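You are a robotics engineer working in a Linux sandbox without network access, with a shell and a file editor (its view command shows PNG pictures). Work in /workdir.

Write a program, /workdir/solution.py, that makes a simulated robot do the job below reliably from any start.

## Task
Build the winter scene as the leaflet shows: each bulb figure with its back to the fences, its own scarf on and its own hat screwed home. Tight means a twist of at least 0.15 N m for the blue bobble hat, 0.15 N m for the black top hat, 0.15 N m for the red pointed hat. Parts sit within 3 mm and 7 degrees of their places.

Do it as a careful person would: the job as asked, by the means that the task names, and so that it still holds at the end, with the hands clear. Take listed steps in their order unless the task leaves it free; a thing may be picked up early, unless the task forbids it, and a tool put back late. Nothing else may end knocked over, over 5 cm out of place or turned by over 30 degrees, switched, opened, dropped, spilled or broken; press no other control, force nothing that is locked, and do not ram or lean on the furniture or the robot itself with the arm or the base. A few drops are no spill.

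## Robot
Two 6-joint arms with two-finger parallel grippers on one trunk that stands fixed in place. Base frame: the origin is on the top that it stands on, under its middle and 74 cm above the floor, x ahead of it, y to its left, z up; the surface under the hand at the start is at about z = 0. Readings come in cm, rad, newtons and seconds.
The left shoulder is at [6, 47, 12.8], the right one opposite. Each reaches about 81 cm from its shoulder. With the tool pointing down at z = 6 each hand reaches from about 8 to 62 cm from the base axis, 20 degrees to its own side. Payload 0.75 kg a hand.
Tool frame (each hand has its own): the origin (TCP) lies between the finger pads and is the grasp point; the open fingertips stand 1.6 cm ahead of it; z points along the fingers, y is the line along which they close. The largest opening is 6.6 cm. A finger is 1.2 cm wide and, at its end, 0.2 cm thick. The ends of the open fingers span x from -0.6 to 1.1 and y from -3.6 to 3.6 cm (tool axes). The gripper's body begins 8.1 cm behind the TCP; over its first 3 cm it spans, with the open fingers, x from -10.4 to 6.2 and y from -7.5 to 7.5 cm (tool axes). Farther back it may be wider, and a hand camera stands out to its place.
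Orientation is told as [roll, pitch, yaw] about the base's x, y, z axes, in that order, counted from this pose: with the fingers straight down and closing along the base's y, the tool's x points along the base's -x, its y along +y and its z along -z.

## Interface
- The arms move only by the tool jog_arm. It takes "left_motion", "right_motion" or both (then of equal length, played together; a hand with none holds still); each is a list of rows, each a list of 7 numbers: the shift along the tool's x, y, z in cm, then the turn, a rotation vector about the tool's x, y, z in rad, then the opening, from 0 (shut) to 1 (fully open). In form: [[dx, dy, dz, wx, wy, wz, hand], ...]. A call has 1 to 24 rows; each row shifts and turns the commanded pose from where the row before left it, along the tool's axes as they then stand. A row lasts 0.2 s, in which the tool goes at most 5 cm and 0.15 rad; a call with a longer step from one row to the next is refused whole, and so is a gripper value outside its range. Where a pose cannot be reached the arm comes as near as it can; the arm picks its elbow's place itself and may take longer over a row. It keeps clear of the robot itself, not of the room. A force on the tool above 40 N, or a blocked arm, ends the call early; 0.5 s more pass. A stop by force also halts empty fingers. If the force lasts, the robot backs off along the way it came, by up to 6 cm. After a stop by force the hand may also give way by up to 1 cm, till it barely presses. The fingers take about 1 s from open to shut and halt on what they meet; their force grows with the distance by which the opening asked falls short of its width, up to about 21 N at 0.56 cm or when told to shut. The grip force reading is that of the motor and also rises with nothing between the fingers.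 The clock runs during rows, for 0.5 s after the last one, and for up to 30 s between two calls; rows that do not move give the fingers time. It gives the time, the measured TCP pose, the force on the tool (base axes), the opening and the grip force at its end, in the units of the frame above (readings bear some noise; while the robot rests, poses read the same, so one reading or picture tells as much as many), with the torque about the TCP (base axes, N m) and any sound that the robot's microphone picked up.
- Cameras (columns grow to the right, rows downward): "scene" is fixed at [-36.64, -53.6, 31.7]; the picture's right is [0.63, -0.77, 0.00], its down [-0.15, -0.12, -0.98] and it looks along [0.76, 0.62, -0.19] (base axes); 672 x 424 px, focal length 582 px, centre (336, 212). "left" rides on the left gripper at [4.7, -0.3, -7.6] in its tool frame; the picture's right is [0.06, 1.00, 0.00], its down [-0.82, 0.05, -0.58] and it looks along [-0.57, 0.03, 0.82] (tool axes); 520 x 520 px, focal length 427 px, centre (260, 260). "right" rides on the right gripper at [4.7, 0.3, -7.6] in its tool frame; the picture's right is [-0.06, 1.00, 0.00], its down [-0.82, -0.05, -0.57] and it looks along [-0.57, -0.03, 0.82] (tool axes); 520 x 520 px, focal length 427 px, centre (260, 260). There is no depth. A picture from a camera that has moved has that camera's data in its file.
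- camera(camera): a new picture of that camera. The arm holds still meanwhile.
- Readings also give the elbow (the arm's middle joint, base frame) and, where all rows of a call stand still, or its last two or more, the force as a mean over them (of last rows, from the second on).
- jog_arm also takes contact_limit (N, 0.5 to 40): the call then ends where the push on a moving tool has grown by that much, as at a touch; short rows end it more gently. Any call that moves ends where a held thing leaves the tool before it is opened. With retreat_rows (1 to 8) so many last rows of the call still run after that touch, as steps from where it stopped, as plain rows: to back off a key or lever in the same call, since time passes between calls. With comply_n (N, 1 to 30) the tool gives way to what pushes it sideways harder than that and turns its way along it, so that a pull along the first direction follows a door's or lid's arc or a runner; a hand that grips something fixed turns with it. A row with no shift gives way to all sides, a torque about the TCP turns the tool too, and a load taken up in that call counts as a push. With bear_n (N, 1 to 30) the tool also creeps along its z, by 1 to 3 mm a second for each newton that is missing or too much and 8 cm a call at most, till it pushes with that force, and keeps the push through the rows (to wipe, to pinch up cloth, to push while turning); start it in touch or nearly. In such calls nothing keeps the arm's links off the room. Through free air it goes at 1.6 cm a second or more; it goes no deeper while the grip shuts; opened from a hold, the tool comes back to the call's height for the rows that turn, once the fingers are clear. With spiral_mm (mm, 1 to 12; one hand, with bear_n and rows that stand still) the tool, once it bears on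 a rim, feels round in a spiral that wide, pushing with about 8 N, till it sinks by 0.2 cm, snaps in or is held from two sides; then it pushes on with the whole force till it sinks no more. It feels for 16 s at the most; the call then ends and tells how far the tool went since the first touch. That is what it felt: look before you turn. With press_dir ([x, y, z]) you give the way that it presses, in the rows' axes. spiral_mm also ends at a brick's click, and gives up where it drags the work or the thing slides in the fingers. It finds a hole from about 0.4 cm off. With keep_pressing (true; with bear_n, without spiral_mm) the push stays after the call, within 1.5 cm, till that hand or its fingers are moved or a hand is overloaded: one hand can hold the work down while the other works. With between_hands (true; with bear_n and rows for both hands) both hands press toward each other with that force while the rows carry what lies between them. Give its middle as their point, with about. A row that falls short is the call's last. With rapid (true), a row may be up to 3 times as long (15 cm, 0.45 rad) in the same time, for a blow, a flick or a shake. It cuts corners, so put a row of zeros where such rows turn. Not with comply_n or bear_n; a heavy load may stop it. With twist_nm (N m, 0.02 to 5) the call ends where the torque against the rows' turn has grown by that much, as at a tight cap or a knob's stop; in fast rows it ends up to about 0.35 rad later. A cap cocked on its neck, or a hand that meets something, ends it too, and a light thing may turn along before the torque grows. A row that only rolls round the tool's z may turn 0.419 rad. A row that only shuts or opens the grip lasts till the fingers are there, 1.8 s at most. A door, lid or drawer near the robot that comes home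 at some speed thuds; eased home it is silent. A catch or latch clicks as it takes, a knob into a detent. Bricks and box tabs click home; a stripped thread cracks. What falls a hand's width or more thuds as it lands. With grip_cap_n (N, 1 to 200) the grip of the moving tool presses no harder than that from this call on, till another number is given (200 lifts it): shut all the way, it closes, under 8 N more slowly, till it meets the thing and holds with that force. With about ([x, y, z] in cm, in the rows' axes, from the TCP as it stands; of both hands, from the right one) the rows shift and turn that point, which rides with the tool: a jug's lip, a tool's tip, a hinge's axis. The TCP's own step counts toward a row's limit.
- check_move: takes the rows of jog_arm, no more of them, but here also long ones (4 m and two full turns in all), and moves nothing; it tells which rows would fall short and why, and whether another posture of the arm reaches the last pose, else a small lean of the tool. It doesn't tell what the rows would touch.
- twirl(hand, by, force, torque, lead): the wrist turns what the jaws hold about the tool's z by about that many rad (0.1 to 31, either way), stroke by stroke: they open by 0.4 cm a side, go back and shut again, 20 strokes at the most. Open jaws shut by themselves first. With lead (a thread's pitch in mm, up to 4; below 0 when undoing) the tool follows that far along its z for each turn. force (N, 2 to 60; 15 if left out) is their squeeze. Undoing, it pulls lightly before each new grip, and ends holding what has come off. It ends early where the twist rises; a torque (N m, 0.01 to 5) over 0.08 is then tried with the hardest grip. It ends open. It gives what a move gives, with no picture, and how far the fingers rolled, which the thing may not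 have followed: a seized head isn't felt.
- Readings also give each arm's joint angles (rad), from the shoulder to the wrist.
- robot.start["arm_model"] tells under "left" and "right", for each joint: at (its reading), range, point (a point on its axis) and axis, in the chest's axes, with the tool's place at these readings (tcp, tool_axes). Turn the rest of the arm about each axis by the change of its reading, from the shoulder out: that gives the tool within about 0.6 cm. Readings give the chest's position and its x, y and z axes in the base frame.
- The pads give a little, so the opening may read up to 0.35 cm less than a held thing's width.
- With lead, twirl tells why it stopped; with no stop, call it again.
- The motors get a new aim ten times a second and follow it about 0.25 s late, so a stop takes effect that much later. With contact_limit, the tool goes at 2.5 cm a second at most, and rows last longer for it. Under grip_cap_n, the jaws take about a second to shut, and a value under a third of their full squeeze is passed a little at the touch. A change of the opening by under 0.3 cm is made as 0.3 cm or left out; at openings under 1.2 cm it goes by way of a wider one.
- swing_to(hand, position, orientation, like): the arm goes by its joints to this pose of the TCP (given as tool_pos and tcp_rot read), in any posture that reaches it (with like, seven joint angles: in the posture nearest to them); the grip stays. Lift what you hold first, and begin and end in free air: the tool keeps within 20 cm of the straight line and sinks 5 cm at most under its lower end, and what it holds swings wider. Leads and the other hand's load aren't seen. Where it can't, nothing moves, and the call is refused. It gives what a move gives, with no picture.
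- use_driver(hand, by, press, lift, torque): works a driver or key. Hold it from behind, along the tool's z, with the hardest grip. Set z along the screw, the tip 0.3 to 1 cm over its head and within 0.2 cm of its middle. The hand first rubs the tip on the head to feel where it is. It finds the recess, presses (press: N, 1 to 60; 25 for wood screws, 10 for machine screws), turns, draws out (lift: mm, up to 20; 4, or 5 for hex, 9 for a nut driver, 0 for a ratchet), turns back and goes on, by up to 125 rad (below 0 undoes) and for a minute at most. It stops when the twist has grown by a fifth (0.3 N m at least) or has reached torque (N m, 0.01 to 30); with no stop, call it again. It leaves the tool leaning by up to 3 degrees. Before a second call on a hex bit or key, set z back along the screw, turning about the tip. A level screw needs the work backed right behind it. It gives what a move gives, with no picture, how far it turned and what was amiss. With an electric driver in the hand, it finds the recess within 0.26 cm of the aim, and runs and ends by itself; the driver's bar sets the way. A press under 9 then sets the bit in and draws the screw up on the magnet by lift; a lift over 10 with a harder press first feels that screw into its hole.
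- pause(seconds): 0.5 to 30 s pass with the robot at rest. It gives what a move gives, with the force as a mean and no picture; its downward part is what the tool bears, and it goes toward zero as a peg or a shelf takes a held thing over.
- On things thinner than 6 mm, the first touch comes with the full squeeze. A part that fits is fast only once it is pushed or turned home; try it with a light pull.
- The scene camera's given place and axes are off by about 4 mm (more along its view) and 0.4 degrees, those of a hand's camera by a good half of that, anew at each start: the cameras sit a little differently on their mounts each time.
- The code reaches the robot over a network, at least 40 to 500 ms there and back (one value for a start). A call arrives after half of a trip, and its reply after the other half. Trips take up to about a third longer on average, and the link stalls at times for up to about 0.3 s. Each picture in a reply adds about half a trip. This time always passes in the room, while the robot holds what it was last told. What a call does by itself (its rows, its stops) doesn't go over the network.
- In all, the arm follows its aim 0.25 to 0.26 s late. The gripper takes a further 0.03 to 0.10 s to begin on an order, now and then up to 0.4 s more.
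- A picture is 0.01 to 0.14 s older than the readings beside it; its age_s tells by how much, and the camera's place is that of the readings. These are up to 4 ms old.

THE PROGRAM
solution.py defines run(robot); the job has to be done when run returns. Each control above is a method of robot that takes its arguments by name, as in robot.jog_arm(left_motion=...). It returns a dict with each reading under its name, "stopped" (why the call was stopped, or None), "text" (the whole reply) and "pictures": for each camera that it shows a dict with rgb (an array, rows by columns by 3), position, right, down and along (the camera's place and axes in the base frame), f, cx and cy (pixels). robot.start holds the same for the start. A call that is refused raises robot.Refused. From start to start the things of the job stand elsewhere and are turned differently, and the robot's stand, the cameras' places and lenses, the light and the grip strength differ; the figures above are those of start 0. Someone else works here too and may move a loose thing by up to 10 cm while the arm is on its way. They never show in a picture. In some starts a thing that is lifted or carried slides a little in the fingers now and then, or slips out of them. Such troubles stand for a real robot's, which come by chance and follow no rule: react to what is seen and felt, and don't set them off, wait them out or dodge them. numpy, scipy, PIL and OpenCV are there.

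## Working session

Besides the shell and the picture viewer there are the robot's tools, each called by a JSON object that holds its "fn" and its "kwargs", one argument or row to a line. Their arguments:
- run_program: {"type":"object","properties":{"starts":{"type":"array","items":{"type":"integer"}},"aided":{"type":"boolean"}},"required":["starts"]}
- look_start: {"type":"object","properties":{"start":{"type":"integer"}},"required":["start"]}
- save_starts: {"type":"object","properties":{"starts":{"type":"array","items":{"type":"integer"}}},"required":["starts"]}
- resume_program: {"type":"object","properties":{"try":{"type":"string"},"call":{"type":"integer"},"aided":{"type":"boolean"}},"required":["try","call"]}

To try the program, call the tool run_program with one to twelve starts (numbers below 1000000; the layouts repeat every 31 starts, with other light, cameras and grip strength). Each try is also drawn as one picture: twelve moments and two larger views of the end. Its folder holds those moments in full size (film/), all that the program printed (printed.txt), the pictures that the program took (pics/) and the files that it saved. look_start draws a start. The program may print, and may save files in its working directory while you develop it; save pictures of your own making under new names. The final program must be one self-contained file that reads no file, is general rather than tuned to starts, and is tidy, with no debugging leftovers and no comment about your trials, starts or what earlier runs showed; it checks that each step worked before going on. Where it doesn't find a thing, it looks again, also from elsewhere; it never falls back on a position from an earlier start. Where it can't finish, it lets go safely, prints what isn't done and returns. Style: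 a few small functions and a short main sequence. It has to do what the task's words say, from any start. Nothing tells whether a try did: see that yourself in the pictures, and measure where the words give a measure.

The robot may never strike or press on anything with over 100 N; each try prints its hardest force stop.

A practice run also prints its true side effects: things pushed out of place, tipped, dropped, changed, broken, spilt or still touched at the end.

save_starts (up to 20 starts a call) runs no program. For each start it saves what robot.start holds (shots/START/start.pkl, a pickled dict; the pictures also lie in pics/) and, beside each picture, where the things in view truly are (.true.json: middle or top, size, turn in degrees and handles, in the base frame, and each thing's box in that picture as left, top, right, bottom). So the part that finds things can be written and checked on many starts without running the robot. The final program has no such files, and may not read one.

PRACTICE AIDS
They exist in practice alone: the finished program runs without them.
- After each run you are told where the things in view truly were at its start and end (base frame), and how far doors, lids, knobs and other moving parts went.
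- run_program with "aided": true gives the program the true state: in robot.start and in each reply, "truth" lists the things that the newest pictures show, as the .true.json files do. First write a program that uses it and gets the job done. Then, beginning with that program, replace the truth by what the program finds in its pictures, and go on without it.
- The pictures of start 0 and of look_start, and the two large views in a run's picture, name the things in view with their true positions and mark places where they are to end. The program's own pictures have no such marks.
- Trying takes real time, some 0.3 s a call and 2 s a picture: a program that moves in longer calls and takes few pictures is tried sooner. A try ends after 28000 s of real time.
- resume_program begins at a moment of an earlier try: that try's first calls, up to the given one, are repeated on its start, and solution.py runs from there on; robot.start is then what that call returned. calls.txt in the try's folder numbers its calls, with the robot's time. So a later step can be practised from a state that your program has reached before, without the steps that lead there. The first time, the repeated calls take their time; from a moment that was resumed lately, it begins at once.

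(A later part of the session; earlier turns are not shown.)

```bash
cd /workdir && cat src/f_move.py src/g_find.py src/h_job.py src/i_scene.py
```

```text
# ---------------------------------------------------------------- moving among things

def gap_between(moving, fixed, enough=5.0):
    """The least distance from the moving pieces to the fixed ones, up to what is enough."""
    for shape, T in moving:
        middle = carry(T, shape.middle)
        near = [(s, S) for s, S in fixed if length(carry(S, s.middle) - middle) < s.radius + shape.radius + enough]
        points = carry(T, shape.points) if near else None
        for other, S in near:
            local = (points - S[:3, 3]) @ S[:3, :3]
            local = local[(np.abs(local - other.middle) < other.half + max(enough, 0)).all(1)]
            enough = min(enough, other.distance(local).min(initial=enough))
    return enough


def lowest(pieces):
    """The height of the pieces' lowest point, leaving out the limbs."""
    return min(T[2, 3] + (shape.points @ T[2, :3]).min() for shape, T in pieces if shape is not LIMB)


def straight(chain, A, B, step=1.0):
    """Joint angles along the straight way between two tool poses."""
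    way = step_between(A, B)
    count = 1 + int(max(length(way[3:]) / step, length(way[:3]) / 0.1))
    return [chain.solve(nudged(A, way * (k + 1) / count)) for k in range(count)]


def joint_distance(a, b):
    """About the longest way that a point of the hand travels between two postures."""
    return length((a - b) * [50, 50, 40, 22, 22, 11])


def route(arm, goal, obstacles, margin=2.5, height=11.0):
    """Postures that lead to the goal by free air: clear of the obstacles and well above the table."""
    ends = [arm.q, goal]
    rooms = [np.array([gap_between(arm.pieces(q), obstacles, margin), lowest(arm.pieces(q))]) for q in ends]

    def free(q):
        """Near its ends the way may be about as tight and as low as they are."""
        near_ends = [room - 0.1 + np.array([0.05, 0.25]) * joint_distance(q, end) for room, end in zip(rooms, ends)]
        gap, low = np.min([(margin, height), *near_ends], 0)
        return lowest(arm.pieces(q)) >= low and gap_between(arm.pieces(q), obstacles, margin) >= gap

    def open_way(a, b):
        shares = np.linspace(0, 1, 2 + int(joint_distance(a, b) / 2.5))[1:]
        return all(free(a + (b - a) * s) for s in np.random.default_rng(0).permutation(shares))

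    def stops_near(q):
        """The posture itself, then ever more raised and drawn back ones that can be reached from it."""
        yield q
        T, inward = arm.chain.tool(q), unit(arm.chain.shoulder - arm.chain.tool(q)[:3, 3]) * [1, 1, 0]
        for up, back, tip in ((6, 0, 0), (6, 4, 0), (12, 5, 0), (12, 0, 0.4), (12, 12, 0), (20, 10, 0.4), (2, 12, 0), (25, 20, 0.5)):
            stop = arm.reach(pose(rot(tip * np.cross(UP, inward)) @ T[:3, :3], T[:3, 3] + up * UP + back * inward))
            if stop is not None and open_way(q, stop):
                yield stop

    firsts, lasts = [], []
    for first, last in itertools.zip_longest(stops_near(ends[0]), stops_near(goal)):
        known = len(firsts), len(lasts)
        firsts += [] if first is None else [first]
        lasts += [] if last is None else [last]
        for (i, a), (j, b) in itertools.product(enumerate(firsts), enumerate(lasts)):
            if (i >= known[0] or j >= known[1]) and open_way(a, b):
                return [a] * (i > 0) + [b] * (j > 0) + [goal]
    return None


def travel(scene, arm, goal):
    """Takes the arm to a posture by free air; returns whether there was a way."""
    stops = route(arm, goal, scene.obstacles(arm))
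    if stops is None:
        return False
    if not arm.follow([q for stop in stops for q in (stop, stop, stop)]):
        raise Trouble(f"the {arm.side} arm was stopped on its way")
    arm.learn()
    return True


def park(scene, arm):
    """Draws the arm back to its own side."""
    home = pose(hand_axes(0, -20 * DEG), (32, 0.95 * arm.chain.shoulder[1], 30))
    if not travel(scene, arm, arm.chain.solve(home)):
        raise Trouble(f"the {arm.side} arm finds no way back")


def viewpoints(arm, target, distance):
    """Postures, with the camera's place, that have the target just clear of the fingertips."""
    sight = carry(arm.lens, distance * unit(np.array([0, -0.22, 1.0])))
    for yaw, pitch, roll in grid(np.arange(0, 360, 20), np.arange(-75, 76, 15), (-20, 0, 20)) * DEG:
        R = hand_axes(yaw, pitch, roll)
        T = pose(R, target - R @ sight)
        q = arm.reach(T)
        if q is not None:
            yield q, carry(T, arm.lens[:3, 3])


def look(scene, arm, points, distances=(30,), slope=60 * DEG, earlier=(), without=()):
    """Takes a picture of the points from a clear place, looking down at about the slope and unlike the earlier views."""
    points = np.atleast_2d(points)
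    target, obstacles, options = points.mean(0), scene.obstacles(arm), []
    screens = scene.screens(arm, without)
    for rank, distance in enumerate(distances):
        for q, eye in viewpoints(arm, target, distance):
            way = unit(eye - target)
            likeness = sum(np.exp(-(length(way - unit(view.eye - target)) / 0.8) ** 2) for view in earlier)
            cost = 2 * (np.arcsin(way[2]) - slope) ** 2 + 3 * likeness + 0.15 * rank + joint_distance(q, arm.q) / 300
            options.append((cost, q, eye))
    options.sort(key=lambda option: option[0])
    good = []
    for cost, q, eye in options:
        if len(good) > 3 and cost > sorted(c for c, _ in good)[3]:
            break
        covered = hidden(eye, points, screens).mean()
        if covered < 0.8 and lowest(arm.pieces(q)) > 7.5 and gap_between(arm.pieces(q), obstacles, 2.5) >= 2.5:
            good.append((cost + 3 * covered, q))
    for _, q in sorted(good, key=lambda option: option[0]):
        if travel(scene, arm, q):
            return scene.picture(arm)
    return None


# ---------------------------------------------------------------- finding things

RANDOM = np.random.default_rng(1)


def likeness(shape, poses, views, count=100, edge=1.0):
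    """For each pose, up to 1: how well the shape's paints fill its outline in the views, and end there.

    Each view comes with a mask of what counts in it.
    """
    points, paints = (column[:, :1 + (edge > 0), :count] for column in shape.looks)
    R, p = poses[:, :3, :3], poses[:, :3, 3]
    middles, total, seen = R @ shape.middle + p, np.zeros(len(poses)), np.zeros(len(poses))
    for view, mask in views:
        k = np.flatnonzero(view.shows(middles) & (length(middles - view.eye) < 50 + shape.radius))
        side = (np.einsum("hi,hij->hj", view.eye - middles[k], R[k]) @ SIDES.T).argmax(1)
        cells = view.cells(points[side] @ R[k, None].swapaxes(2, 3) + p[k, None, None])
        counts = mask.take(cells)
        odds = view.odds.take(cells + paints[side] * mask.size)
        inside, beside = (odds[:, 0] * counts[:, 0]).mean(1), (np.maximum(odds[:, -1], 0) * counts[:, -1]).sum(1)
        share = counts[:, 0].mean(1)
        total[k] += np.maximum(inside - edge * share * (beside + 2) / (counts[:, -1].sum(1) + 4), -0.3)
        seen[k] += share
    return total / (seen + 1.2)


def jostled(poses, shape, spread):
    """The poses, each tilted, turned and moved at random about the shape's middle."""
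    steps = RANDOM.normal(size=(len(poses), 6)) * spread
    moved = poses.copy()
    moved[:, :3, :3] = Rotation.from_rotvec(steps[:, :3]).as_matrix() @ poses[:, :3, :3]
    moved[:, :3, 3] += steps[:, 3:] + (poses - moved)[:, :3, :3] @ shape.middle
    return moved


def climb(shape, poses, views, spread, tries, count):
    """Each pose replaced by the likeliest of some near it; best first, with their likenesses."""
    around = np.array([poses] + [jostled(poses, shape, spread) for _ in range(tries)])
    scores = likeness(shape, around.reshape(-1, 4, 4), views, count).reshape(tries + 1, -1)
    order = np.argsort(-scores.max(0))
    return around[scores.argmax(0)[order], order], scores.max(0)[order]


def distinct(shape, poses, count, apart):
    """The first poses that differ from one another in place or in the way that they point."""
    marks = np.c_[poses[:, :3, :3] @ shape.middle + poses[:, :3, 3], 2 * apart * poses[:, :3, 2]]
    return poses[np.sort(np.unique(np.round(marks / apart), axis=0, return_index=True)[1])[:count]]


def search(shape, rests, views, spots, spread):
    """Likely poses of a shape, best first, with their likenesses: each way to rest is tried at each spot."""
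    poses = np.repeat(rests, len(spots), 0)
    poses[:, :3, 3] += np.tile(spots, (len(rests), 1))
    scores = np.concatenate([likeness(shape, some, views, 10, 0) for some in np.array_split(poses, 1 + len(poses) // 9000)])
    poses = poses[np.argsort(-scores)[:2500]]
    for kept, tries, count, size in ((2500, 1, 20, 1), (400, 6, 30, 1), (120, 10, 50, 0.8), (40, 16, 100, 0.6),
                                     (16, 30, 100, 0.4), (12, 30, 100, 0.3), (12, 30, 100, 0.2)):
        poses, scores = climb(shape, distinct(shape, poses, kept, 3 * spread[3] / size ** 0.5), views, size * spread, tries, count)
    return poses, scores


def resting(shape, tilts, turns, rolls=(0,)):
    """Poses of the shape at these angles in degrees, with its middle over the origin and its lowest point at z = 0."""
    poses = []
    for turn, tilt, roll in grid(turns, tilts, rolls) * DEG:
        R = rot_z(turn) @ rot_x(tilt) @ rot_z(roll)
        poses.append(pose(R, [*-(R @ shape.middle)[:2], -(shape.points @ R[2]).min()]))
    return poses


def face_turn(shape, T, views, turns):
    """Of these turns about its own axis, the one that best puts a figure's marks where the pictures show them."""
    points, paints, grounds = map(np.array, zip(*shape.marks))
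    spots = np.array([carry(T @ pose(rot_z(turn)), points) for turn in turns])
    outward = unit(spots - carry(T, points * [0, 0, 1] - [0, 0, 0.5]))
    scores = np.zeros(len(turns))
    for view in views:
        cells, size = view.cells(spots), view.odds[0].size
        mark, ground = view.odds.take(cells + paints * size), view.odds.take(cells + grounds * size)
        facing = np.clip(3 * (unit(view.eye - spots) * outward).sum(-1) - 0.8, 0, 1)
        scores += (facing * (2 * np.maximum(mark - np.maximum(ground, -0.5), 0) - 0.3 * np.maximum(ground, 0))).mean(1)
    return turns[scores.argmax()], scores.max()


def turn_to_face(shape, fit, views, others):
    """A figure's fit, turned so that its face is right and then fitted again, by its foot."""
    turn, fit.face = face_turn(shape, fit.pose, views, np.arange(-180, 180, 3) * DEG)
    T = fit.pose @ pose(rot_z(turn))
    again = fit_outline(shape, T, views, doubt(0.07, 0.2, 0.05), others, (4, 3, 2, 2))
    again.face = fit.face
    return again


def best_views(views, point, count):
    return sorted((v for v in views if v.shows(point[None])[0]), key=lambda v: length(v.eye - point))[:count]


def find(thing, views, others, near=None, reach=12.0):
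    """The fit of a thing at its likeliest pose, or None; the other pieces are known to be something else."""
    shape, large = thing.shape, thing.shape.radius > 10
    step, heights = (3, (0,)) if large else (1.4, (0.2, 1.2))
    spots = grid(np.arange(12, 68, step), np.arange(-52, 62, step), heights)
    if near is not None:
        spots = spots[length(spots[:, :2] - near[:2]) < reach]
    rests = resting(shape, (0,), thing.turns) + resting(shape, thing.tilts, range(0, 360, 30), thing.turns[:2 if shape.marks else 1])
    spread = np.array([0, 0, 0.08, 1, 1, 0] if large else [0.08, 0.08, 0.15, 0.4, 0.4, 0.4])
    masked = [(view, view.unexplained(others + view.robot)) for view in views]
    poses, _ = search(shape, rests, masked, spots, spread)
    fits = []
    for T in distinct(shape, poses, 4, 5 * spread[3]):
        best = best_views(views, carry(T, shape.middle), 5)
        if best:
            fit = fit_outline(shape, T, best, doubt(0.05, 1, 0.001, 0.02) if large else doubt(0.2, 0.5), others, (8, 6, 4, 3, 2))
            fit = turn_to_face(shape, fit, best, others) if shape.marks else fit
            fit.likeness = likeness(shape, fit.pose[None], masked)[0]
            fits.append(fit)
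    return max(fits, key=lambda fit: fit.merit, default=None)


def add_rails(boards, views):
    """Tells the two boards apart, and which way round they lie, by the edges of their rails."""
    def best_fit(shape, T):
        seen = best_views(views, T[:3, 3], 8)
        fits = [fit_outline(shape, T @ pose(rot_z(k * np.pi / 2)), seen, doubt(0.05, 1, 0.001, 0.02), (), (8, 5, 3, 2)) for k in range(4)]
        return max(fits, key=lambda fit: fit.support)

    fits = {(k, shape): best_fit(shape, board.pose) for k, board in enumerate(boards) for shape in (FIGURE_BOARD, HAT_BOARD)}
    order = max(itertools.permutations((FIGURE_BOARD, HAT_BOARD)), key=lambda shapes: sum(fits[key].support for key in enumerate(shapes)))
    for (k, shape), board in zip(enumerate(order), boards):
        board.shape, board.pose = shape, fits[k, shape].pose
    return [round(f.support, 2) for f in fits.values()]


# ---------------------------------------------------------------- the job

@dataclass(eq=False)
class Thing:
    """Something on the table. Angles are in degrees: the turns that look different, and the tilts at which it may lie."""
    name: str
    shape: Shape
    turns: tuple = (0,)
    tilts: tuple = ()
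    pinch: float = 0.0  # the height at which the fingers take it
    width: float = 0.0  # its width there
    depth: float = 0.0  # how far it goes down into or over its place
    pose: np.ndarray = None
    merit: float = 0.0

    @property
    def middle(self):
        return carry(self.pose, self.shape.middle)


def things_of_the_job():
    figure = dict(turns=(0, 180, 90, 270), tilts=(104,), pinch=10.2, width=2.6, depth=1.1)
    ring, cap = dict(pinch=0.75, width=5.6, depth=5.0), dict(pinch=1.4, width=3.35, depth=2.0)
    return {thing.name: thing for thing in (
        Thing("leaflet", LEAFLET, tuple(range(0, 360, 15))),
        *(Thing(f"{which} board", BOARD, tuple(range(0, 180, 15))) for which in ("first", "second")),
        *(Thing(f"{paint} scarf", scarf(paint), **ring) for paint in ("red", "purple", "yellow")),
        Thing("bobble hat", BOBBLE_HAT, tilts=(100,), **cap), Thing("pointed hat", POINTED_HAT, tilts=(108,), **cap),
        *(Thing(f"{which} tree", TREE, tilts=(75, 102), pinch=3.35, width=3.95, depth=1.1) for which in ("first", "second")),
        Thing("elf", ELF, **figure), Thing("snowman", SNOWMAN, **figure), Thing("penguin", PENGUIN, **figure),
        Thing("top hat", TOP_HAT, tilts=(97,), **cap),
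        *(Thing(f"{which} fence", FENCE, tuple(range(0, 180, 15)), (90,), pinch=4.9, width=0.75, depth=1.1)
          for which in ("first", "second")))}


WALLS = Shape(box((-30, 90), (67, 70), (0, 70)), box((76, 80), 70, (0, 70)), spacing=20)
UNSEEN = Shape(box((15, 70), 70, (0, 13)), box((52, 80), 70, (0, 30)), spacing=20)


class Scene:
    """What is known of the arms and of the things on the table."""

    def __init__(self, robot):
        self.link = Link(robot)
        self.arms = [Arm(self.link, side) for side in ("left", "right")]
        self.things, self.plaque = things_of_the_job(), Thing("plaque", PLAQUE)
        self.room = [(shape, np.eye(4)) for shape in (TRUNK, WALLS, UNSEEN)]

    def other(self, arm):
        return self.arms[arm is self.arms[0]]

    def pieces(self, without=()):
        """The shapes and poses of what stands on the table."""
        left_out = [*without, *(arm.load for arm in self.arms)]
        return [(t.shape, t.pose) for t in (self.plaque, *self.things.values()) if t.pose is not None and t not in left_out]

    def obstacles(self, arm, without=()):
        return self.room + self.pieces(without) + self.other(arm).pieces()

    def screens(self, arm, without=()):
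        """What may hide things from this arm's camera."""
        mate = self.other(arm)
        return self.pieces(without) + mate.pieces()[:5 if mate.load in without else None]

    def picture(self, arm):
        view = arm.picture()
        bases = [(ARM_BASE, shift(*a.chain.shoulder[:2])) for a in self.arms]
        view.robot = self.other(arm).pieces()[:5] + arm.pieces()[3:5] + bases
        view.tools = {a: a.tool for a in self.arms}
        return view
```

```bash
cd /workdir && cat src/j_hands.py; cat exp/dbg.py exp/m.py exp/m1.py exp/m3.py
```

```text
# ---------------------------------------------------------------- taking and placing

PAD = 0.8  # how far ahead of the TCP the fingers pinch


def grip_for(thing, azimuth, pitch):
    """The thing's pose in the tool's frame when it is pinched across its axis."""
    return inv(shift(z=thing.pinch) @ pose(hand_axes(azimuth, pitch)) @ shift(z=-PAD))


def jaws_for(thing):
    return min(thing.width + 1.8, OPENING)


def backed_off(thing, T, grip):
    """The tool's pose from which open fingers come straight onto the thing, or to which they leave it."""
    points = carry(grip, thing.shape.points)
    return T @ shift(z=points[np.abs(points[:, 0]) < 1.6, 2].min() - 2.4)


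def postures_at(arm, thing, place, grip):
    """The arm's postures that hold the thing at the place and over it, and that are backed off; None if out of reach."""
    T = place @ inv(grip)
    postures = []
    for S in (T, shift(z=min(thing.depth, 4) + 1.2) @ T, backed_off(thing, T, grip)):
        postures.append(arm.reach(S))
        if postures[-1] is None or np.abs(postures[-1] - postures[0]).max() > 0.9:
            return None
    return postures


def strain(arm, postures):
    """A cost for a leaning hand and for joints near their ends."""
    tilt = np.pi - lean(arm.chain.tool(postures[0]))
    return 0.6 * tilt ** 2 + 4 * max(0.4 - min(map(arm.chain.slack, postures)), 0) ** 2


def crowding(arm, thing, postures, obstacles):
    """A cost for how near the open hand comes to other things; infinite if it would touch."""
    at, _, off = postures
    cost = 0
    for q in (at, (at + off) / 2, off):
        hand, *fingers, upper, fore = arm.pieces(q, jaws_for(thing))[:5]
        tips = gap_between(fingers, obstacles, min(1.2, lowest(fingers)))
        body = gap_between([hand, upper, fore], obstacles, min(3.0, lowest([hand])))
        if tips < 0.15 or body < 0.8:
            return np.inf
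        cost = max(cost, (1.2 - tips) ** 2 + 0.2 * (3 - body) ** 2)
    return cost


def handy_places(scene, arm, thing, grip, places, count=1):
    """The cheapest of the places at which the arm can hold the thing in this grip, as (cost, place)."""
    options = [(place, postures_at(arm, thing, place, grip)) for place in places]
    options = sorted(((strain(arm, qs), k) for k, (_, qs) in enumerate(options) if qs), key=lambda option: option[0]), options
    obstacles, found = scene.room + scene.pieces([thing]), []
    for cost, k in options[0]:
        if len(found) >= count and cost > found[count - 1][0] - 0.05:
            break
        cost += crowding(arm, thing, options[1][k][1], obstacles)
        if cost < np.inf:
            found = sorted(found + [(cost, options[1][k][0])], key=lambda entry: entry[0])
    return found[:count]


def grips_of(thing):
    """Grips in which the shut fingers touch the thing only where they pinch it, the straightest first."""
    azimuths = (0, 180) if thing.shape is FENCE else range(0, 360, 15)
    for pitch in sorted(range(-90, 91, 10), key=abs):
        fingers = hand_pieces(inv(grip_for(thing, 0, pitch * DEG)), thing.width + 0.3)
        if gap_between(fingers, [(thing.shape, np.eye(4))], 1) > 0:
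            yield from ((pitch * DEG, grip_for(thing, azimuth * DEG, pitch * DEG)) for azimuth in azimuths)


def plan_move(scene, thing, start, places, arms, stiffness=1.0):
    """The cheapest way to take the thing from the start to one of the places, as (cost, arm, grip, place), or None."""
    best, setting = (np.inf,), {}
    for (pitch, grip), arm in itertools.product(grips_of(thing), arms):
        cost = stiffness * abs(pitch)
        taking = cost < best[0] - 0.1 and handy_places(scene, arm, thing, grip, [start])
        if taking and cost + taking[0][0] < best[0] - 0.1:
            put = handy_places(scene, arm, thing, grip, places)
            if put and cost + taking[0][0] + put[0][0] < best[0]:
                best = (cost + taking[0][0] + put[0][0], arm, grip, put[0][1])
    return best if best[0] < np.inf else None


def glide(arm, T, pace=1.0, **options):
    """Moves the tool in a straight line."""
    return arm.follow(straight(arm.chain, arm.tool, T, pace), 1.5 * pace, **options)


def go_to(scene, arm, T):
    """Takes the tool to a pose by free air, moving the other arm out of the way where that is needed."""
    goal = arm.reach(T)
    if goal is None:
        raise Trouble(f"the {arm.side} arm does not reach")
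    if gap_between(arm.pieces(goal), scene.other(arm).pieces(), 4) < 4 or not travel(scene, arm, goal):
        park(scene, scene.other(arm))
        if not travel(scene, arm, goal):
            raise Trouble(f"the {arm.side} arm finds no way")


def take(scene, arm, thing, grip):
    """Picks the thing up and lifts it clear."""
    T = thing.pose @ inv(grip)
    before = backed_off(thing, T, grip)
    arm.set_opening(jaws_for(thing))
    go_to(scene, arm, shift(z=0.5) @ before if arm.reach(shift(z=0.5) @ before) is not None else before)
    for k in (0.6, 0.3):
        part_way = nudged(T, k * step_between(T, before))
        glide(arm, part_way, 0.7, still=1)
        arm.learn()
    glide(arm, T, 0.7, still=1)
    arm.set_opening(0)
    arm.load, arm.grip = thing, inv(arm.tool) @ thing.pose
    glide(arm, shift(z=2.6) @ arm.tool, 0.6)


def watch(scene, holder, points, without, count=2):
    """Pictures of the points, from different sides, by the camera of the other arm."""
    observer, views = scene.other(holder), []
    observer.set_opening(OPENING)
    for _ in range(count):
        view = look(scene, observer, points, (19, 24, 30, 38), 28 * DEG, views, without)
        views += [view] if view else []
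    return views


def refit(thing, guess, views, others, turn=0.1, move=0.4, tips=None):
    """The thing's fit near a guess that may be off by about this much."""
    masked = [(view, view.unexplained(view.robot[1:3])) for view in views]
    poses = np.array([guess])
    for size in (1, 0.7, 0.5, 0.3):
        poses, _ = climb(thing.shape, poses, masked, size * np.array([turn, turn, turn / 2, move, move, move]) / 1.5, 60, 100)
    fits = [fit_outline(thing.shape, guess, views, doubt(2 * turn, 2 * move), others, (9, 7, 5, 4, 3, 2), start)
            for start in (guess, poses[0])]
    fit = max(fits, key=lambda fit: fit.count)
    if tips is not None:
        fit.pose = fit_outline(thing.shape, fit.pose, views, doubt(0.15, 0.3, 0.02), others, (4, 3, 2, 2),
                               focus=carry(fit.pose, tips)).pose
    return fit


def lined_up(scene, views, others, focus=None):
    """Finds where the plaque now lies, and returns the views corrected so that each has it just there."""
    plaque = scene.plaque
    plaque.pose = fit_outline(PLAQUE, plaque.pose, views, doubt(0.02, 0.3, 0.0005, 0.01), others, (9, 7, 5, 3, 3)).pose
    fits = [fit_outline(PLAQUE, plaque.pose, [view], doubt(0.25 * DEG, 0.1), others, (5, 3, 2, 2), focus=focus)
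            for view in views]
    return [view.moved(plaque.pose @ inv(fit.pose)) for view, fit in zip(views, fits)]


def sight_load(scene, arm):
    """Measures how the held thing lies in the fingers, as seen against the plaque."""
    thing, T = arm.load, arm.tool @ arm.grip
    points = np.r_[carry(T, thing.shape.points[::len(thing.shape.points) // 12]), [T[:3, 3]] * 6]
    views = watch(scene, arm, points, [thing]) + [scene.picture(arm)]
    others = scene.pieces([scene.plaque])
    views = lined_up(scene, views, others + [(thing.shape, T)])
    views = [view.moved(arm.tool @ inv(view.tools[arm])) for view in views]
    fit = refit(thing, arm.tool @ arm.grip, views, others)
    arm.grip = inv(arm.tool) @ fit.pose
    return fit, views


def line_up(arm, goal, within):
    """Lowers the held thing through the air, over and over, until it comes to rest this near the goal.

    Sticky joints land a little differently each time; after a steady descent they go on straight.
    """
    outward = unit((goal[:3, 3] - arm.chain.shoulder) * [1, 1, 0])
    sideways, stick = np.cross(UP, outward), FRICTION_LAG[0] * length(goal[:3, 3] - arm.chain.shoulder)
    for attempt in range(14):
        here = arm.tool @ arm.grip
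        miss, turn = goal[:3, 3] - here[:3, 3], rot_vector(goal[:3, :3] @ here[:3, :3].T)
        askew = length(turn * [1, 1, 1.6]) > 0.9 * DEG + within / 10
        if attempt and length(miss * [1, 1, 0.35]) < within * (1 + attempt / 12) and not askew:
            return
        if askew:
            turned = pose(rot(turn) @ arm.aim[:3, :3], arm.aim[:3, 3] + np.cross(turn, arm.tool[:3, 3] - here[:3, 3]) + UP)
            arm.jog(arm.steps_through([arm.motors.solve(turned)], 1))
        swing = not attempt or askew or abs(miss @ sideways) > 0.6 * within
        miss = miss * (1 if attempt < 2 else 0.7) - (0 if swing else (miss @ sideways) * sideways) - askew * UP
        rows = zip((1.2, 1.5, 1.5, 1.5, 1.25, 1, 0.75, 0.5, 0.25, 0), (0, -2, -2, -0.5, 1, 1, 0, 0, 0, 0))
        arm.slide([miss + up * UP + swing * side * stick * sideways for up, side in rows])


def sink(arm, depth, slack=0.3):
    """Lowers the tool in small steps; returns whether it went down this far without being held up."""
    top = arm.tool[2, 3]
    for asked in itertools.count(0.2, 0.2):
        arm.slide([-0.1 * UP, -0.2 * UP])
        gone = top - arm.tool[2, 3]
        if gone > depth or asked - gone > slack:
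            return gone > depth

_jog=Arm.jog
def _j(s,steps,**k):
    q0=s.q;ok=_jog(s,steps,**k)
    if not ok:print('JOG',s.side,len(steps),k,'from',q0,'at',s.q,'|',s.link.reply['stopped'] or s.link.reply['text'].split('\n')[-3:])
    return ok
Arm.jog=_j

import pickle,sys,os,time
KEY={'purple scarf':'purple','bobble hat':'bobble','pointed hat':'pointed','first tree':'tree','second tree':'tree','first fence':'fence','second fence':'fence','first board':'figure b','second board':'hat board'}
LOG=[];TRUTH={};CAM=[None]
def strip(r):return {k:v for k,v in r.items() if k not in('truth','text','pictures')}
_pic=Scene.picture
def _picture(s,a):
    r=s.link.robot.camera(camera=a.side);CAM[0]=r;a.picture=lambda:View(a,r['pictures'][a.side]);v=_pic(s,a)
    pic=dict(r['pictures'][a.side]);pic['rgb']=cv2.imencode('.png',pic['rgb'])[1]
    LOG.append(dict(tag=getattr(s,'tag',''),side=a.side,pic=pic,truth=r.get('truth'),read=strip(s.link.reply),other=strip(s.link.reply)));v.n=len(LOG)-1
    for t in r.get('truth') or []:TRUTH.setdefault(t['name'],{})[tuple(np.round(np.array(t['centre'])/3))]=t
    return v
Scene.picture=_picture
def tr(w):
    return [(t['centre'],t['yaw'],t['tilt']) for t in CAM[0].get('truth') or [] if w in t['name']]
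def setup(robot):
    sys.stdout=open('out.txt','w',buffering=1);np.set_printoptions(precision=2,suppress=True,linewidth=170)
    sc=Scene(robot);L,R=sc.arms;pickle.dump(dict(robot.start),open('start.pkl','wb'));key=os.getcwd().split('_start')[-1]
    f=f'/workdir/cal/m{key}.pkl';park(sc,R)
    if os.path.exists(f):c=pickle.load(open(f,'rb'))
    else:
        plaque=None;S=[];c={};sc.tag='cal'
        for a in(L,R):
            seen=[]
            for k in range(8):
                v=look(sc,a,[32,5,0] if plaque is None else plaque[:3,3],(32,38) if plaque is not None else (38,),(65,50,75)[k%3]*DEG,seen)
                if v is None:continue
                seen.append(v);fit=sight_plaque(v,plaque)
                if fit:
                    S.append((v,inv(v.pose)@fit.pose,fit.information));plaque,each=calibrate(sc.arms,S,fit.pose if plaque is None else plaque)
            c[a.side+'_col']=table_colour(seen,plaque);park(sc,a)
        c.update({a.side:a.errors for a in sc.arms});c['plaque']=plaque
        for t in robot.start['truth']:TRUTH.setdefault(t['name'],{})[tuple(np.round(np.array(t['centre'])/3))]=t
        c['truth']=[t for d in TRUTH.values() for t in d.values()];pickle.dump(c,open(f,'wb'))
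    pickle.dump(c,open('cal.pkl','wb'))
    for a in sc.arms:a.assume(c[a.side]);a.table_colour=c[a.side+'_col']
    sc.plaque.pose=c['plaque'];t=[t for t in c['truth'] if 'plaque' in t['name']][0];sc.G=c['plaque']@inv(pose(rot_z(t['yaw']*DEG),[*t['centre'][:2],0]))
    left=list(c['truth']);sc.things['first board'].shape=FIGURE_BOARD;sc.things['second board'].shape=HAT_BOARD
    for th in sc.things.values():
        t=[t for t in left if KEY.get(th.name,th.name) in t['name']]
        if not t:print('no truth',th.name);continue
        t=t[0];left.remove(t);th.tilt=t['tilt'];th.pose=sc.G@pose(rot_z(t['yaw']*DEG),t['centre'])@shift(*-th.shape.middle)
    sc.room=sc.room[:2];print('G',sc.G[:2,3],heading(sc.G)/DEG)
    return sc
def done():pickle.dump(LOG,open('log.pkl','wb'))
def rel(A,B):
    d=inv(A)@B;return 'd%s tilt %.1f yaw %.1f'%(d[:3,3],lean(d)/DEG,heading(d)/DEG)
def measure(sc,arm,th,also=()):
    T=arm.tool@arm.grip;pts=np.r_[carry(T,th.shape.points[::len(th.shape.points)//12]),[T[:3,3]]*4]
    V=watch(sc,arm,pts,[th]);oth=sc.screens(sc.other(arm),[th,sc.plaque,*also])
    f=refit(th,T,V,oth);p=refit_plaque(sc,V,oth+[(th.shape,f.pose)])
    print(' views',[(v.n,(v.eye-T[:3,3]).round(0)) for v in V],'fit',f.count,round(f.support,2),rel(T,f.pose),'sd',np.sqrt(np.diag(np.linalg.inv(f.information+doubt(1,1))))*[57,57,57,10,10,10])
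    print(' plaque',p.count,round(p.support,2),rel(sc.plaque.pose,p.pose),tr('plaque'),tr(th.name.split()[-1]))
    arm.grip=inv(arm.tool)@f.pose;sc.plaque.pose=p.pose
    return V
def let_go(sc,arm,th):
    th.pose=arm.tool@arm.grip;g=arm.grip;arm.set_opening(jaws_for(th));arm.load=None
    glide(arm,backed_off(th,arm.tool,g),.8)
DIAG=0
_slide=Arm.slide
def slide(s,o,**k):
    r=_slide(s,o,**k)
    if s.load and getattr(s,'ref',None) is not None:
        d=inv(s.ref)@s.tool@s.grip;print('    ' +('shot' if len(o)>4 else 'sink'),10*d[:3,3],'%.1f %.1f'%(lean(d)/DEG,heading(d)/DEG),s.read('force')[2])
    return r
Arm.slide=slide
def show(sc,name):
    sc.picture(sc.last);print('  truth',tr(name),tr('plaque'))
def insert(sc,name,spots,turns,z=1.8,within=.045,press=.4):
    th=sc.things[name];t0=time.process_time();sc.tag=name
    if th.tilt>30:print(name,'lies');return
    goals=lambda:[sc.plaque.pose@pose(rot_z(a*DEG),(*s,z)) for s in spots for a in turns]
    plan=plan_move(sc,th,th.pose,[g@shift(z=-th.depth) for g in goals()],sc.arms)
    if plan is None:print(name,'no plan');return
    cost,arm,grip,goal=plan;print(name,arm.side,round(cost,2),'pitch %.0f'%(180-lean(grip)/DEG),'%.1fs'%(time.process_time()-t0));on=inv(sc.plaque.pose)@goal@shift(z=th.depth)
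    arm.ref=None;sc.last=sc.other(arm);take(sc,arm,th,grip);print(' grip',arm.width,rel(inv(grip),inv(arm.grip)))
    if abs(arm.width-th.width)>.5:arm.load=None;th.pose=None;arm.set_opening(6.6);print(' LOST');return
    G=lambda z:sc.plaque.pose@on@shift(z=z);T=lambda z:G(z)@inv(arm.grip);now=lambda:inv(G(0))@arm.tool@arm.grip
    go_to(sc,arm,T(2));glide(arm,T(.9),.4,still=1);arm.learn()
    for rnd in range(4):
        g0=arm.tool@arm.grip;p0=sc.plaque.pose
        f,V=sight_load(sc,arm);arm.ref=G(0)
        print(' views',[(v.n,(v.eye-g0[:3,3]).round(0)) for v in V],'fit',f.count,round(f.support,2),rel(g0,f.pose),'| plaque',rel(p0,sc.plaque.pose))
        try:
            tt=min(tr(name.split()[-1]),key=lambda t:length(carry(sc.G,t[0])-f.pose[:3,3]));tp=tr('plaque')[0];Pt=pose(rot_z(tp[1]*DEG),(*tp[0][:2],0))
            print('  truth err',10*(carry(inv(sc.plaque.pose)@f.pose,th.shape.middle)-carry(inv(Pt),tt[0])),'yaw %.1f'%wrap((heading(f.pose)-heading(sc.plaque.pose))/DEG-tt[1]+tp[1],180),'tilt',tt[2],round(lean(f.pose)/DEG,1))
        except Exception as e:print('  no truth')
        line_up(arm,G(.2),within)
        if sink(arm,now()[2,3]+.3):break
        if DIAG:
            g=arm.grip;f,V=sight_load(sc,arm);print('  BLOCKED',[v.n for v in V],rel(G(0),f.pose),'by reading',rel(G(0),arm.tool@g),'plaque',rel(arm.ref,G(0)));arm.grip=g
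        arm.slide([UP*k for k in(.5,1,1.5,2,2,2,1.6,1.3)])
    left=now()[2,3]+th.depth+press;arm.slide([-UP*left*k for k in np.linspace(0,1,2+int(left/.3))[1:]]);print(' home',10*now()[:3,3],arm.read('force'),arm.width)
    arm.ref=None;th.pose=G(-th.depth)
    if 'hat' in name:
        show(sc,name);arm.relax()
        for k in range(4):
            r=sc.link.call('twirl',hand=arm.side,by=3.2,force=20,torque=.2,lead=3);print(r['text'].split('\n')[-4:],r['stopped'],arm.width,10*now()[:3,3]);show(sc,name);print('  ',tr('bulb'))
        arm.forget_aim()
    else:arm.relax()
    let_go(sc,arm,th);th.pose=G(-th.depth);show(sc,name.split()[-1])
    print(' goal',carry(inv(sc.G)@th.pose,th.shape.middle),'%.1fs'%(time.process_time()-t0))
def run(robot):
    sc=setup(robot);sc.things['bobble hat'].depth=sc.things['top hat'].depth=1.5
    try:
        for k,n in enumerate(('penguin','snowman','elf')):insert(sc,n,[PLAQUE.POCKETS[k]],(0,))
        for k,n in enumerate(('yellow','red','purple')):insert(sc,n+' scarf',[PLAQUE.POCKETS[k]],range(0,360,20),.7+11.5,.15,.3)
        for k,n in enumerate(('bobble','top')):insert(sc,n+' hat',[PLAQUE.POCKETS[k]],range(0,360,20),.7+11.5,.07,.5)
        insert(sc,'first fence',[(-4.7,5)],(0,180));insert(sc,'second fence',[(4.7,5)],(0,180))
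        insert(sc,'first tree',[(-12.5,4)],range(0,360,20));insert(sc,'second tree',[(12.5,4)],range(0,360,20))
    finally:done()

DIAG=1
def run(robot):
    sc=setup(robot)
    try:
        for k,n in enumerate(('penguin','snowman')):insert(sc,n,[PLAQUE.POCKETS[k]],(0,))
    finally:done()
```

```bash
cd /workdir && cat dev.py; cat exp/t4.py exp/f4.py; cat mont.py; ls runs | tail -5; ls cal
```

```text
import glob,pickle,sys,time,json,os
import numpy as np
src=''.join(open(f).read() for f in sorted(glob.glob('/workdir/src/[a-y]_*.py')))
open('/tmp/_sol.py','w').write(src)
exec(compile(src,'/tmp/_sol.py','exec'))
from mont import mont
np.set_printoptions(precision=2,suppress=True,linewidth=170)
class Fake:
    def __init__(s,start): s.start=start
def arms_for(start):
    r=Fake(start);return {s:Arm(Link(r),s) for s in('left','right')}
def view_of(A,l):
    a=A[l['side']];a.link.reply=l['read'];p=dict(l['pic'])
    if p['rgb'].ndim<3:p['rgb']=cv2.imdecode(p['rgb'],1)
    v=View(a,p);o=other(A,l);v.tools={a:a.tool,o:o.tool};v.robot=o.pieces()+a.pieces()[3:5]+[(ARM_BASE,shift(6,y)) for y in(47,-47)];return v
def draw(view,pieces,scale=1,im=None,col=(0,255,0),hide=True):
    if im is None: im=cv2.resize(view.rgb[:,:,::-1],None,fx=scale,fy=scale,interpolation=cv2.INTER_CUBIC)
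    for shape,T in pieces:
        P,N,_=shape.outline(carry(inv(T),view.eye));W=carry(T,P)
        ok=~hidden(view.eye,W+.12*N@T[:3,:3].T,[(shape,T)]) if hide and shape is not PLAQUE else np.ones(len(W),bool)
        ok&=(W-view.eye)@view.pose[:3,2]>.5
        for u in ((view.pixels(W[ok])+.5)*scale).astype(int):
            if 0<=u[0]<im.shape[1] and 0<=u[1]<im.shape[0]: im[u[1]:u[1]+1+(scale>1),u[0]:u[0]+1+(scale>1)]=col
    return im
def calib_log(A,log,verbose=True):
    S=[];pl=None
    for l in log:
        v=view_of(A,l);t=time.time();f=sight_plaque(v,pl)
        if f is None:
            if verbose:print('miss')
            continue
        S.append((v,inv(v.pose)@f.pose,f.information));t1=time.time()
        pl,each=calibrate(list(A.values()),S,f.pose if pl is None else pl)
        if verbose:print(l['side'],f.count,round(f.support,2),pl[:2,3],round(heading(pl)/DEG,2),each.max().round(1),round(t1-t,1),round(time.time()-t1,1))
    if verbose:
        for a in A.values():print(a.offsets/DEG,a.mount_error[:3]/DEG,a.mount_error[3:])
    return pl
def load(d,cal=False):
    if not d.startswith('runs') and not os.path.exists(d): d=glob.glob(f'runs/{int(d):03d}_*')[0]
    A=arms_for(pickle.load(open(d+'/start.pkl','rb')));c=pickle.load(open(d+'/cal.pkl','rb'))
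    for s in A:A[s].assume(c[s] if len(c[s])>2 else np.r_[c[s][0],c[s][1],np.zeros(5)])
    log=pickle.load(open(d+'/log.pkl','rb'))
    for s in A:
        V=[view_of(A,l) for l in log if l['side']==s and l['tag']=='cal']
        A[s].table_colour=c[s+'_col'] if s+'_col' in c else table_colour(V,c['plaque']) if V else np.array([135,143,143.])
    return A,[l for l in log if cal or l['tag']!='cal'],c
def other(A,l):
    o=A['left' if l['side']=='right' else 'right'];o.link.reply=l['other'];return o
def ortho(v,T,ru,rv,ppc=50,gam=.6,step=1):
    us=np.arange(ru[0],ru[1],1/ppc);vs=np.arange(rv[1],rv[0],-1/ppc)
    P=np.zeros((len(vs),len(us),3));P[...,0]=us[None];P[...,2]=vs[:,None]
    u=v.pixels(carry(T,P)).astype(np.float32)
    im=cv2.remap(np.clip((v.rgb[:,:,::-1]/255.)**gam*255,0,255).astype(np.uint8),u,None,cv2.INTER_CUBIC)
    for u in np.arange(np.ceil(ru[0]),ru[1],step):
        x=int((u-ru[0])*ppc);im[::4,min(x,im.shape[1]-1)]=(255,0,255);cv2.putText(im,'%g'%u,(x+2,12),0,.4,(0,0,255))
    for u in np.arange(np.ceil(rv[0]),rv[1],step):
        x=int((rv[1]-u)*ppc);im[min(x,im.shape[0]-1),::4]=(255,0,255);cv2.putText(im,'%g'%u,(2,x-2),0,.4,(0,0,255))
    return im
def facing(v,p):
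    d=p-v.eye;return pose(rot_z(np.arctan2(d[1],d[0])-np.pi/2),p)
class Kin:
    """kinematic stand-in"""
    def __init__(s,start):
        s.start=start;s.T={};s.r={k:v for k,v in start.items() if k not in('pictures','arm_model')};s.r['stopped']=None;s.r['text']='';s.calls=0;s.rows=0
        f=Fake(start);s.A={k:Arm(Link(f),k) for k in('left','right')}
        for k,a in s.A.items():s.T[k]=a.read_pose()
    def jog_arm(s,left_motion=None,right_motion=None,**k):
        s.calls+=1
        for side,rows in(('left',left_motion),('right',right_motion)):
            if rows is None:continue
            for r in rows:
                assert length(r[:3])<=5 and(length(r[3:6])<=.15 or (length(r[3:5])<1e-9 and abs(r[5])<=.419)),r
                s.T[side]=nudged(s.T[side],np.r_[r[3:6],r[:3]]);s.r[side+'_grip_width']=r[6]*6.6;s.rows+=1
            s.r[side+'_tool_pos']=s.T[side][:3,3].copy();s.r[side+'_tcp_rot']=Rotation.from_matrix(s.T[side][:3,:3]@FINGERS_DOWN).as_euler('xyz')
        return dict(s.r)
    def camera(s,camera):
        C=s.T[camera]@s.A[camera].mount;p=dict(s.start['pictures'][camera]);p.update(position=C[:3,3],right=C[:3,0],down=C[:3,1],along=C[:3,2])
        return dict(pictures={camera:p},truth=[])

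def truth_of(log):
    T={}
    for l in log:
        for t in l['truth'] or []:T[(t['name'],tuple(np.round(t['centre'])))]=t
    return list(T.values())
SH={'penguin':PENGUIN,'snowman':SNOWMAN,'elf':ELF,'tree':TREE,'fence':FENCE,'yellow scarf':scarf('yellow'),'red scarf':scarf('red'),'purple':scarf('purple'),'bobble':BOBBLE_HAT,'top hat':TOP_HAT,'pointed':POINTED_HAT,'figure b':FIGURE_BOARD,'hat board':HAT_BOARD,'leaflet':LEAFLET}
def true_things(log,c):
    TT=[t for t in truth_of(log) if 'yaw' in t];t=[t for t in TT if 'plaque' in t['name']][0]
    G=c['plaque']@inv(pose(rot_z(t['yaw']*DEG),[*t['centre'][:2],0]));out=[]
    for t in TT:
        for k,sh in SH.items():
            if k in t['name']:out.append((k,sh,G@pose(rot_z(t['yaw']*DEG),t['centre'])@shift(*-sh.middle),t))
    return out
def true_pose(log,i,c,w,sh,TT=None):
    t=[t for t in c['truth'] if 'plaque' in t['name']][0];G=c['plaque']@inv(pose(rot_z(t['yaw']*DEG),[*t['centre'][:2],0]))
    t=min((t for t in log[i]['truth'] if w in t['name']),key=lambda t:length(np.array(t['centre'])-c['plaque'][:3,3]-[0,0,7])+20*(t['tilt']>30))
    return G@pose(rot_z(t['yaw']*DEG),t['centre'])@shift(*-sh.middle)
def crop(v,pieces,p,r=100,z=2,hide=True):
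    im=draw(v,pieces,z,hide=hide);u=(v.pixels(np.array(p))+.5)*z
    up=v.pixels(np.array(p)+UP)-v.pixels(np.array(p));M=cv2.getRotationMatrix2D(tuple(map(float,u)),np.arctan2(up[0],-up[1])/DEG,1);M[:,2]+=r*z-u
    return cv2.warpAffine(im,M,(2*r*z,2*r*z),flags=cv2.INTER_NEAREST)

def edges_img(v,shape,T,p,others=(),r=58,z=4,reach=3):
    im=cv2.resize(np.clip((v.rgb[:,:,::-1]/255.)**.6*255,0,255).astype(np.uint8),None,fx=z,fy=z,interpolation=cv2.INTER_CUBIC)
    P,N,pa=shape.outline(carry(inv(T),v.eye));W=carry(T,P);O=N@T[:3,:3].T
    ok=~(hidden(v.eye,W+.12*O,[] if shape is PLAQUE else[(shape,T)])|hidden(v.eye,W,[*others,*v.robot],.1))
    off,sc,lo,fo=v.find_edges(W[ok],O[ok],pa[ok],reach);u=v.pixels(W[ok]);d=unit((O[ok]@v.pose[:3,:3])[:,:2])
    for a,b,o,f in zip(u,d,off,fo):
        c=tuple(((a+.5)*z).astype(int));cv2.circle(im,c,1,(0,255,0) if f else(0,0,255),-1)
        if f:cv2.line(im,c,tuple(((a+b*o*4+.5)*z).astype(int)),(255,0,255),1)
    u=(v.pixels(np.array(p))+.5)*z;up=v.pixels(np.array(p)+UP)-v.pixels(np.array(p));M=cv2.getRotationMatrix2D(tuple(map(float,u)),np.arctan2(up[0],-up[1])/DEG,1);M[:,2]+=r*z-u
    return cv2.warpAffine(im,M,(2*r*z,2*r*z))
class Sc:pass
def offline_fit(A,log,c,idx,w,sh,guess=None,tips=None,hole=None):
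    V=[view_of(A,log[i]) for i in idx];h=V[-1].arm;sc=Sc();sc.plaque=Thing('p',PLAQUE,pose=c['plaque'])
    T=true_pose(log,idx[0],c,w,sh) if guess is None else guess
    V=lined_up(sc,V,[(sh,T)],None if hole is None else carry(c['plaque'],hole));V=[v.moved(V[-1].tools[h]@inv(v.tools[h])) for v in V]
    return V,T,sc.plaque.pose,refit(Thing('x',sh),T,V,[],tips=tips)
class Scene:
    def __init__(s,robot):
        s.robot=robot;s.arms=[Arm(robot,'left'),Arm(robot,'right')];s.log=[];s.tag=''
        s.fixed=[(TRUNK,np.eye(4)),(Shape(box((15,70),70,(0,13)),box((52,80),70,(0,30)),box((-30,90),(66,70),(0,70)),spacing=5),np.eye(4))]
    def obstacles(s,arm,without=()):
        return s.fixed[:1 if without else 2]+[p for a in s.arms if a is not arm for p in a.pieces()]
    def picture(s,a):
        r=s.robot.camera(camera=a.side);o=[b for b in s.arms if b is not a][0]
        strip=lambda r:{k:v for k,v in r.items() if k not in('truth','text','pictures')}
        pic=dict(r['pictures'][a.side]);v=View(a,pic);pic['rgb']=cv2.imencode('.png',pic['rgb'])[1]
        s.log.append(dict(tag=s.tag,side=a.side,pic=pic,truth=r.get('truth'),read=strip(a.reply),other=strip(o.reply)))
        return v
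def run(robot):
    import pickle,sys,time
    sys.stdout=open('out.txt','w',buffering=1);np.set_printoptions(precision=2,suppress=True,linewidth=170)
    sc=Scene(robot);L,R=sc.arms;pickle.dump(dict(robot.start),open('start.pkl','wb'));t0=time.process_time()
    park(sc,R);plaque=None;S=[]
    for a,g in((L,1),(R,-1)):
        sc.tag='cal';seen=[]
        for k in range(8):
            v=look(sc,a,[32,5,0] if plaque is None else plaque[:3,3],(32,38) if plaque is not None else (38,),(65,50,75)[k%3]*DEG,seen,[1])
            if v is None:print('no view');continue
            seen.append(v);f=sight_plaque(v,plaque)
            print(k,v.eye,a.q,f and(f.count,round(f.support,2)),round(time.process_time()-t0,1))
            if f:
                S.append((v,inv(v.pose)@f.pose,f.information))
                plaque,each=calibrate(sc.arms,S,f.pose if plaque is None else plaque)
        sc.tag='survey'
        for x,y in((26,26),(48,26),(48,46),(26,46)) if g>0 else ((26,-12),(46,-12),(46,-32),(26,-32)):
            seen=[]
            for slope in(70,50):
                v=look(sc,a,[x,y,2],(34,40),slope*DEG,seen,[1])
                if v:seen.append(v);print(x,y,v.eye,round(time.process_time()-t0,1))
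        sc.tag='leaflet';look(sc,a,[58,5,8],(46,),35*DEG,[],[1])
        park(sc,a)
    c={a.side:a.errors for a in sc.arms};c['plaque']=plaque
    t=[t for l in sc.log for t in l['truth'] if 'plaque' in t['name']][-1]
    print('cal',len(S),plaque[:2,3]-t['centre'][:2],wrap(heading(plaque)/DEG-t['yaw'],360),each)
    pickle.dump(c,open('cal.pkl','wb'));pickle.dump(sc.log,open('log.pkl','wb'))
from dev import *
KEY={'first board':'board','second board':'board','purple scarf':'purple','bobble hat':'bobble','pointed hat':'pointed','first tree':'tree','second tree':'tree','first fence':'fence','second fence':'fence'}
for d in sys.argv[1].split(','):
    A,log,c=load('data/'+d,True);V=[view_of(A,l) for l in log];TT=true_things(log,c);TH=things_of_the_job();t0=time.time();out=[]
    for th in TH.values():
        oth=[(o.shape,o.pose) for o in TH.values() if o.pose is not None and o is not th and('board' in th.name or 'board' not in o.name)]
        f=find(th,V,oth);th.pose=f.pose;key=KEY.get(th.name,th.name)
        if th.name=='second board':
            B=[TH['first board'],th];r=add_rails(B,V)
            for b in B:
                T=[T for k,sh,T,t in TT if sh is b.shape][0];out.append('%s %.1f/%.0f'%('fig' if b.shape is FIGURE_BOARD else 'hatb',length(T[:3,3]-b.pose[:3,3]),wrap(heading(T)-heading(b.pose))/DEG))
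            out.append(str(r))
        if key=='board':continue
        tr=[(carry(T,sh.middle),t) for k,sh,T,t in TT if k==key];m,t=min(tr,key=lambda x:length(x[0]-th.middle));e=length(m-th.middle)
        s='%s %.2f'%(key[:5],f.merit)
        if e>.5 or abs(lean(th.pose)/DEG-t['tilt'])>5:s+=' !!e%.1f t%.0f/%.0f'%(e,lean(th.pose)/DEG,t['tilt'])
        if th.shape.marks or key=='leaflet':s+=' y%.0f'%wrap(heading(th.pose)/DEG-t['yaw'],360)+('(%.1f)'%f.face if th.shape.marks else '')
        out.append(s)
    print(d,' | '.join(out),'%.0fs'%(time.time()-t0),flush=True)
import sys,cv2,numpy as np
def mont(files,cols,scale,out,labels=None):
    ims=[]
    for i,f in enumerate(files):
        im=cv2.imread(f) if isinstance(f,str) else f.copy()
        im=cv2.resize(im,None,fx=scale,fy=scale,interpolation=cv2.INTER_AREA if scale<1 else cv2.INTER_CUBIC)
        if labels: cv2.putText(im,str(labels[i]),(5,18),0,0.6,(0,0,255),2)
        ims.append(im)
    h=max(i.shape[0] for i in ims);w=max(i.shape[1] for i in ims)
    rows=(len(ims)+cols-1)//cols
    M=np.zeros((rows*h,cols*w,3),np.uint8)
    for k,im in enumerate(ims):
        M[k//cols*h:k//cols*h+im.shape[0],k%cols*w:k%cols*w+im.shape[1]]=im
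    cv2.imwrite(out,M)
if __name__=='__main__':
    out,cols,scale=sys.argv[1],int(sys.argv[2]),float(sys.argv[3])
    fs=sys.argv[4:]
    mont(fs,cols,scale,out,[f.split('/')[-1][:-4] for f in fs])
025_start1
025_start3
026_start1
027_start1
028_start1
m1.pkl
m3.pkl
```

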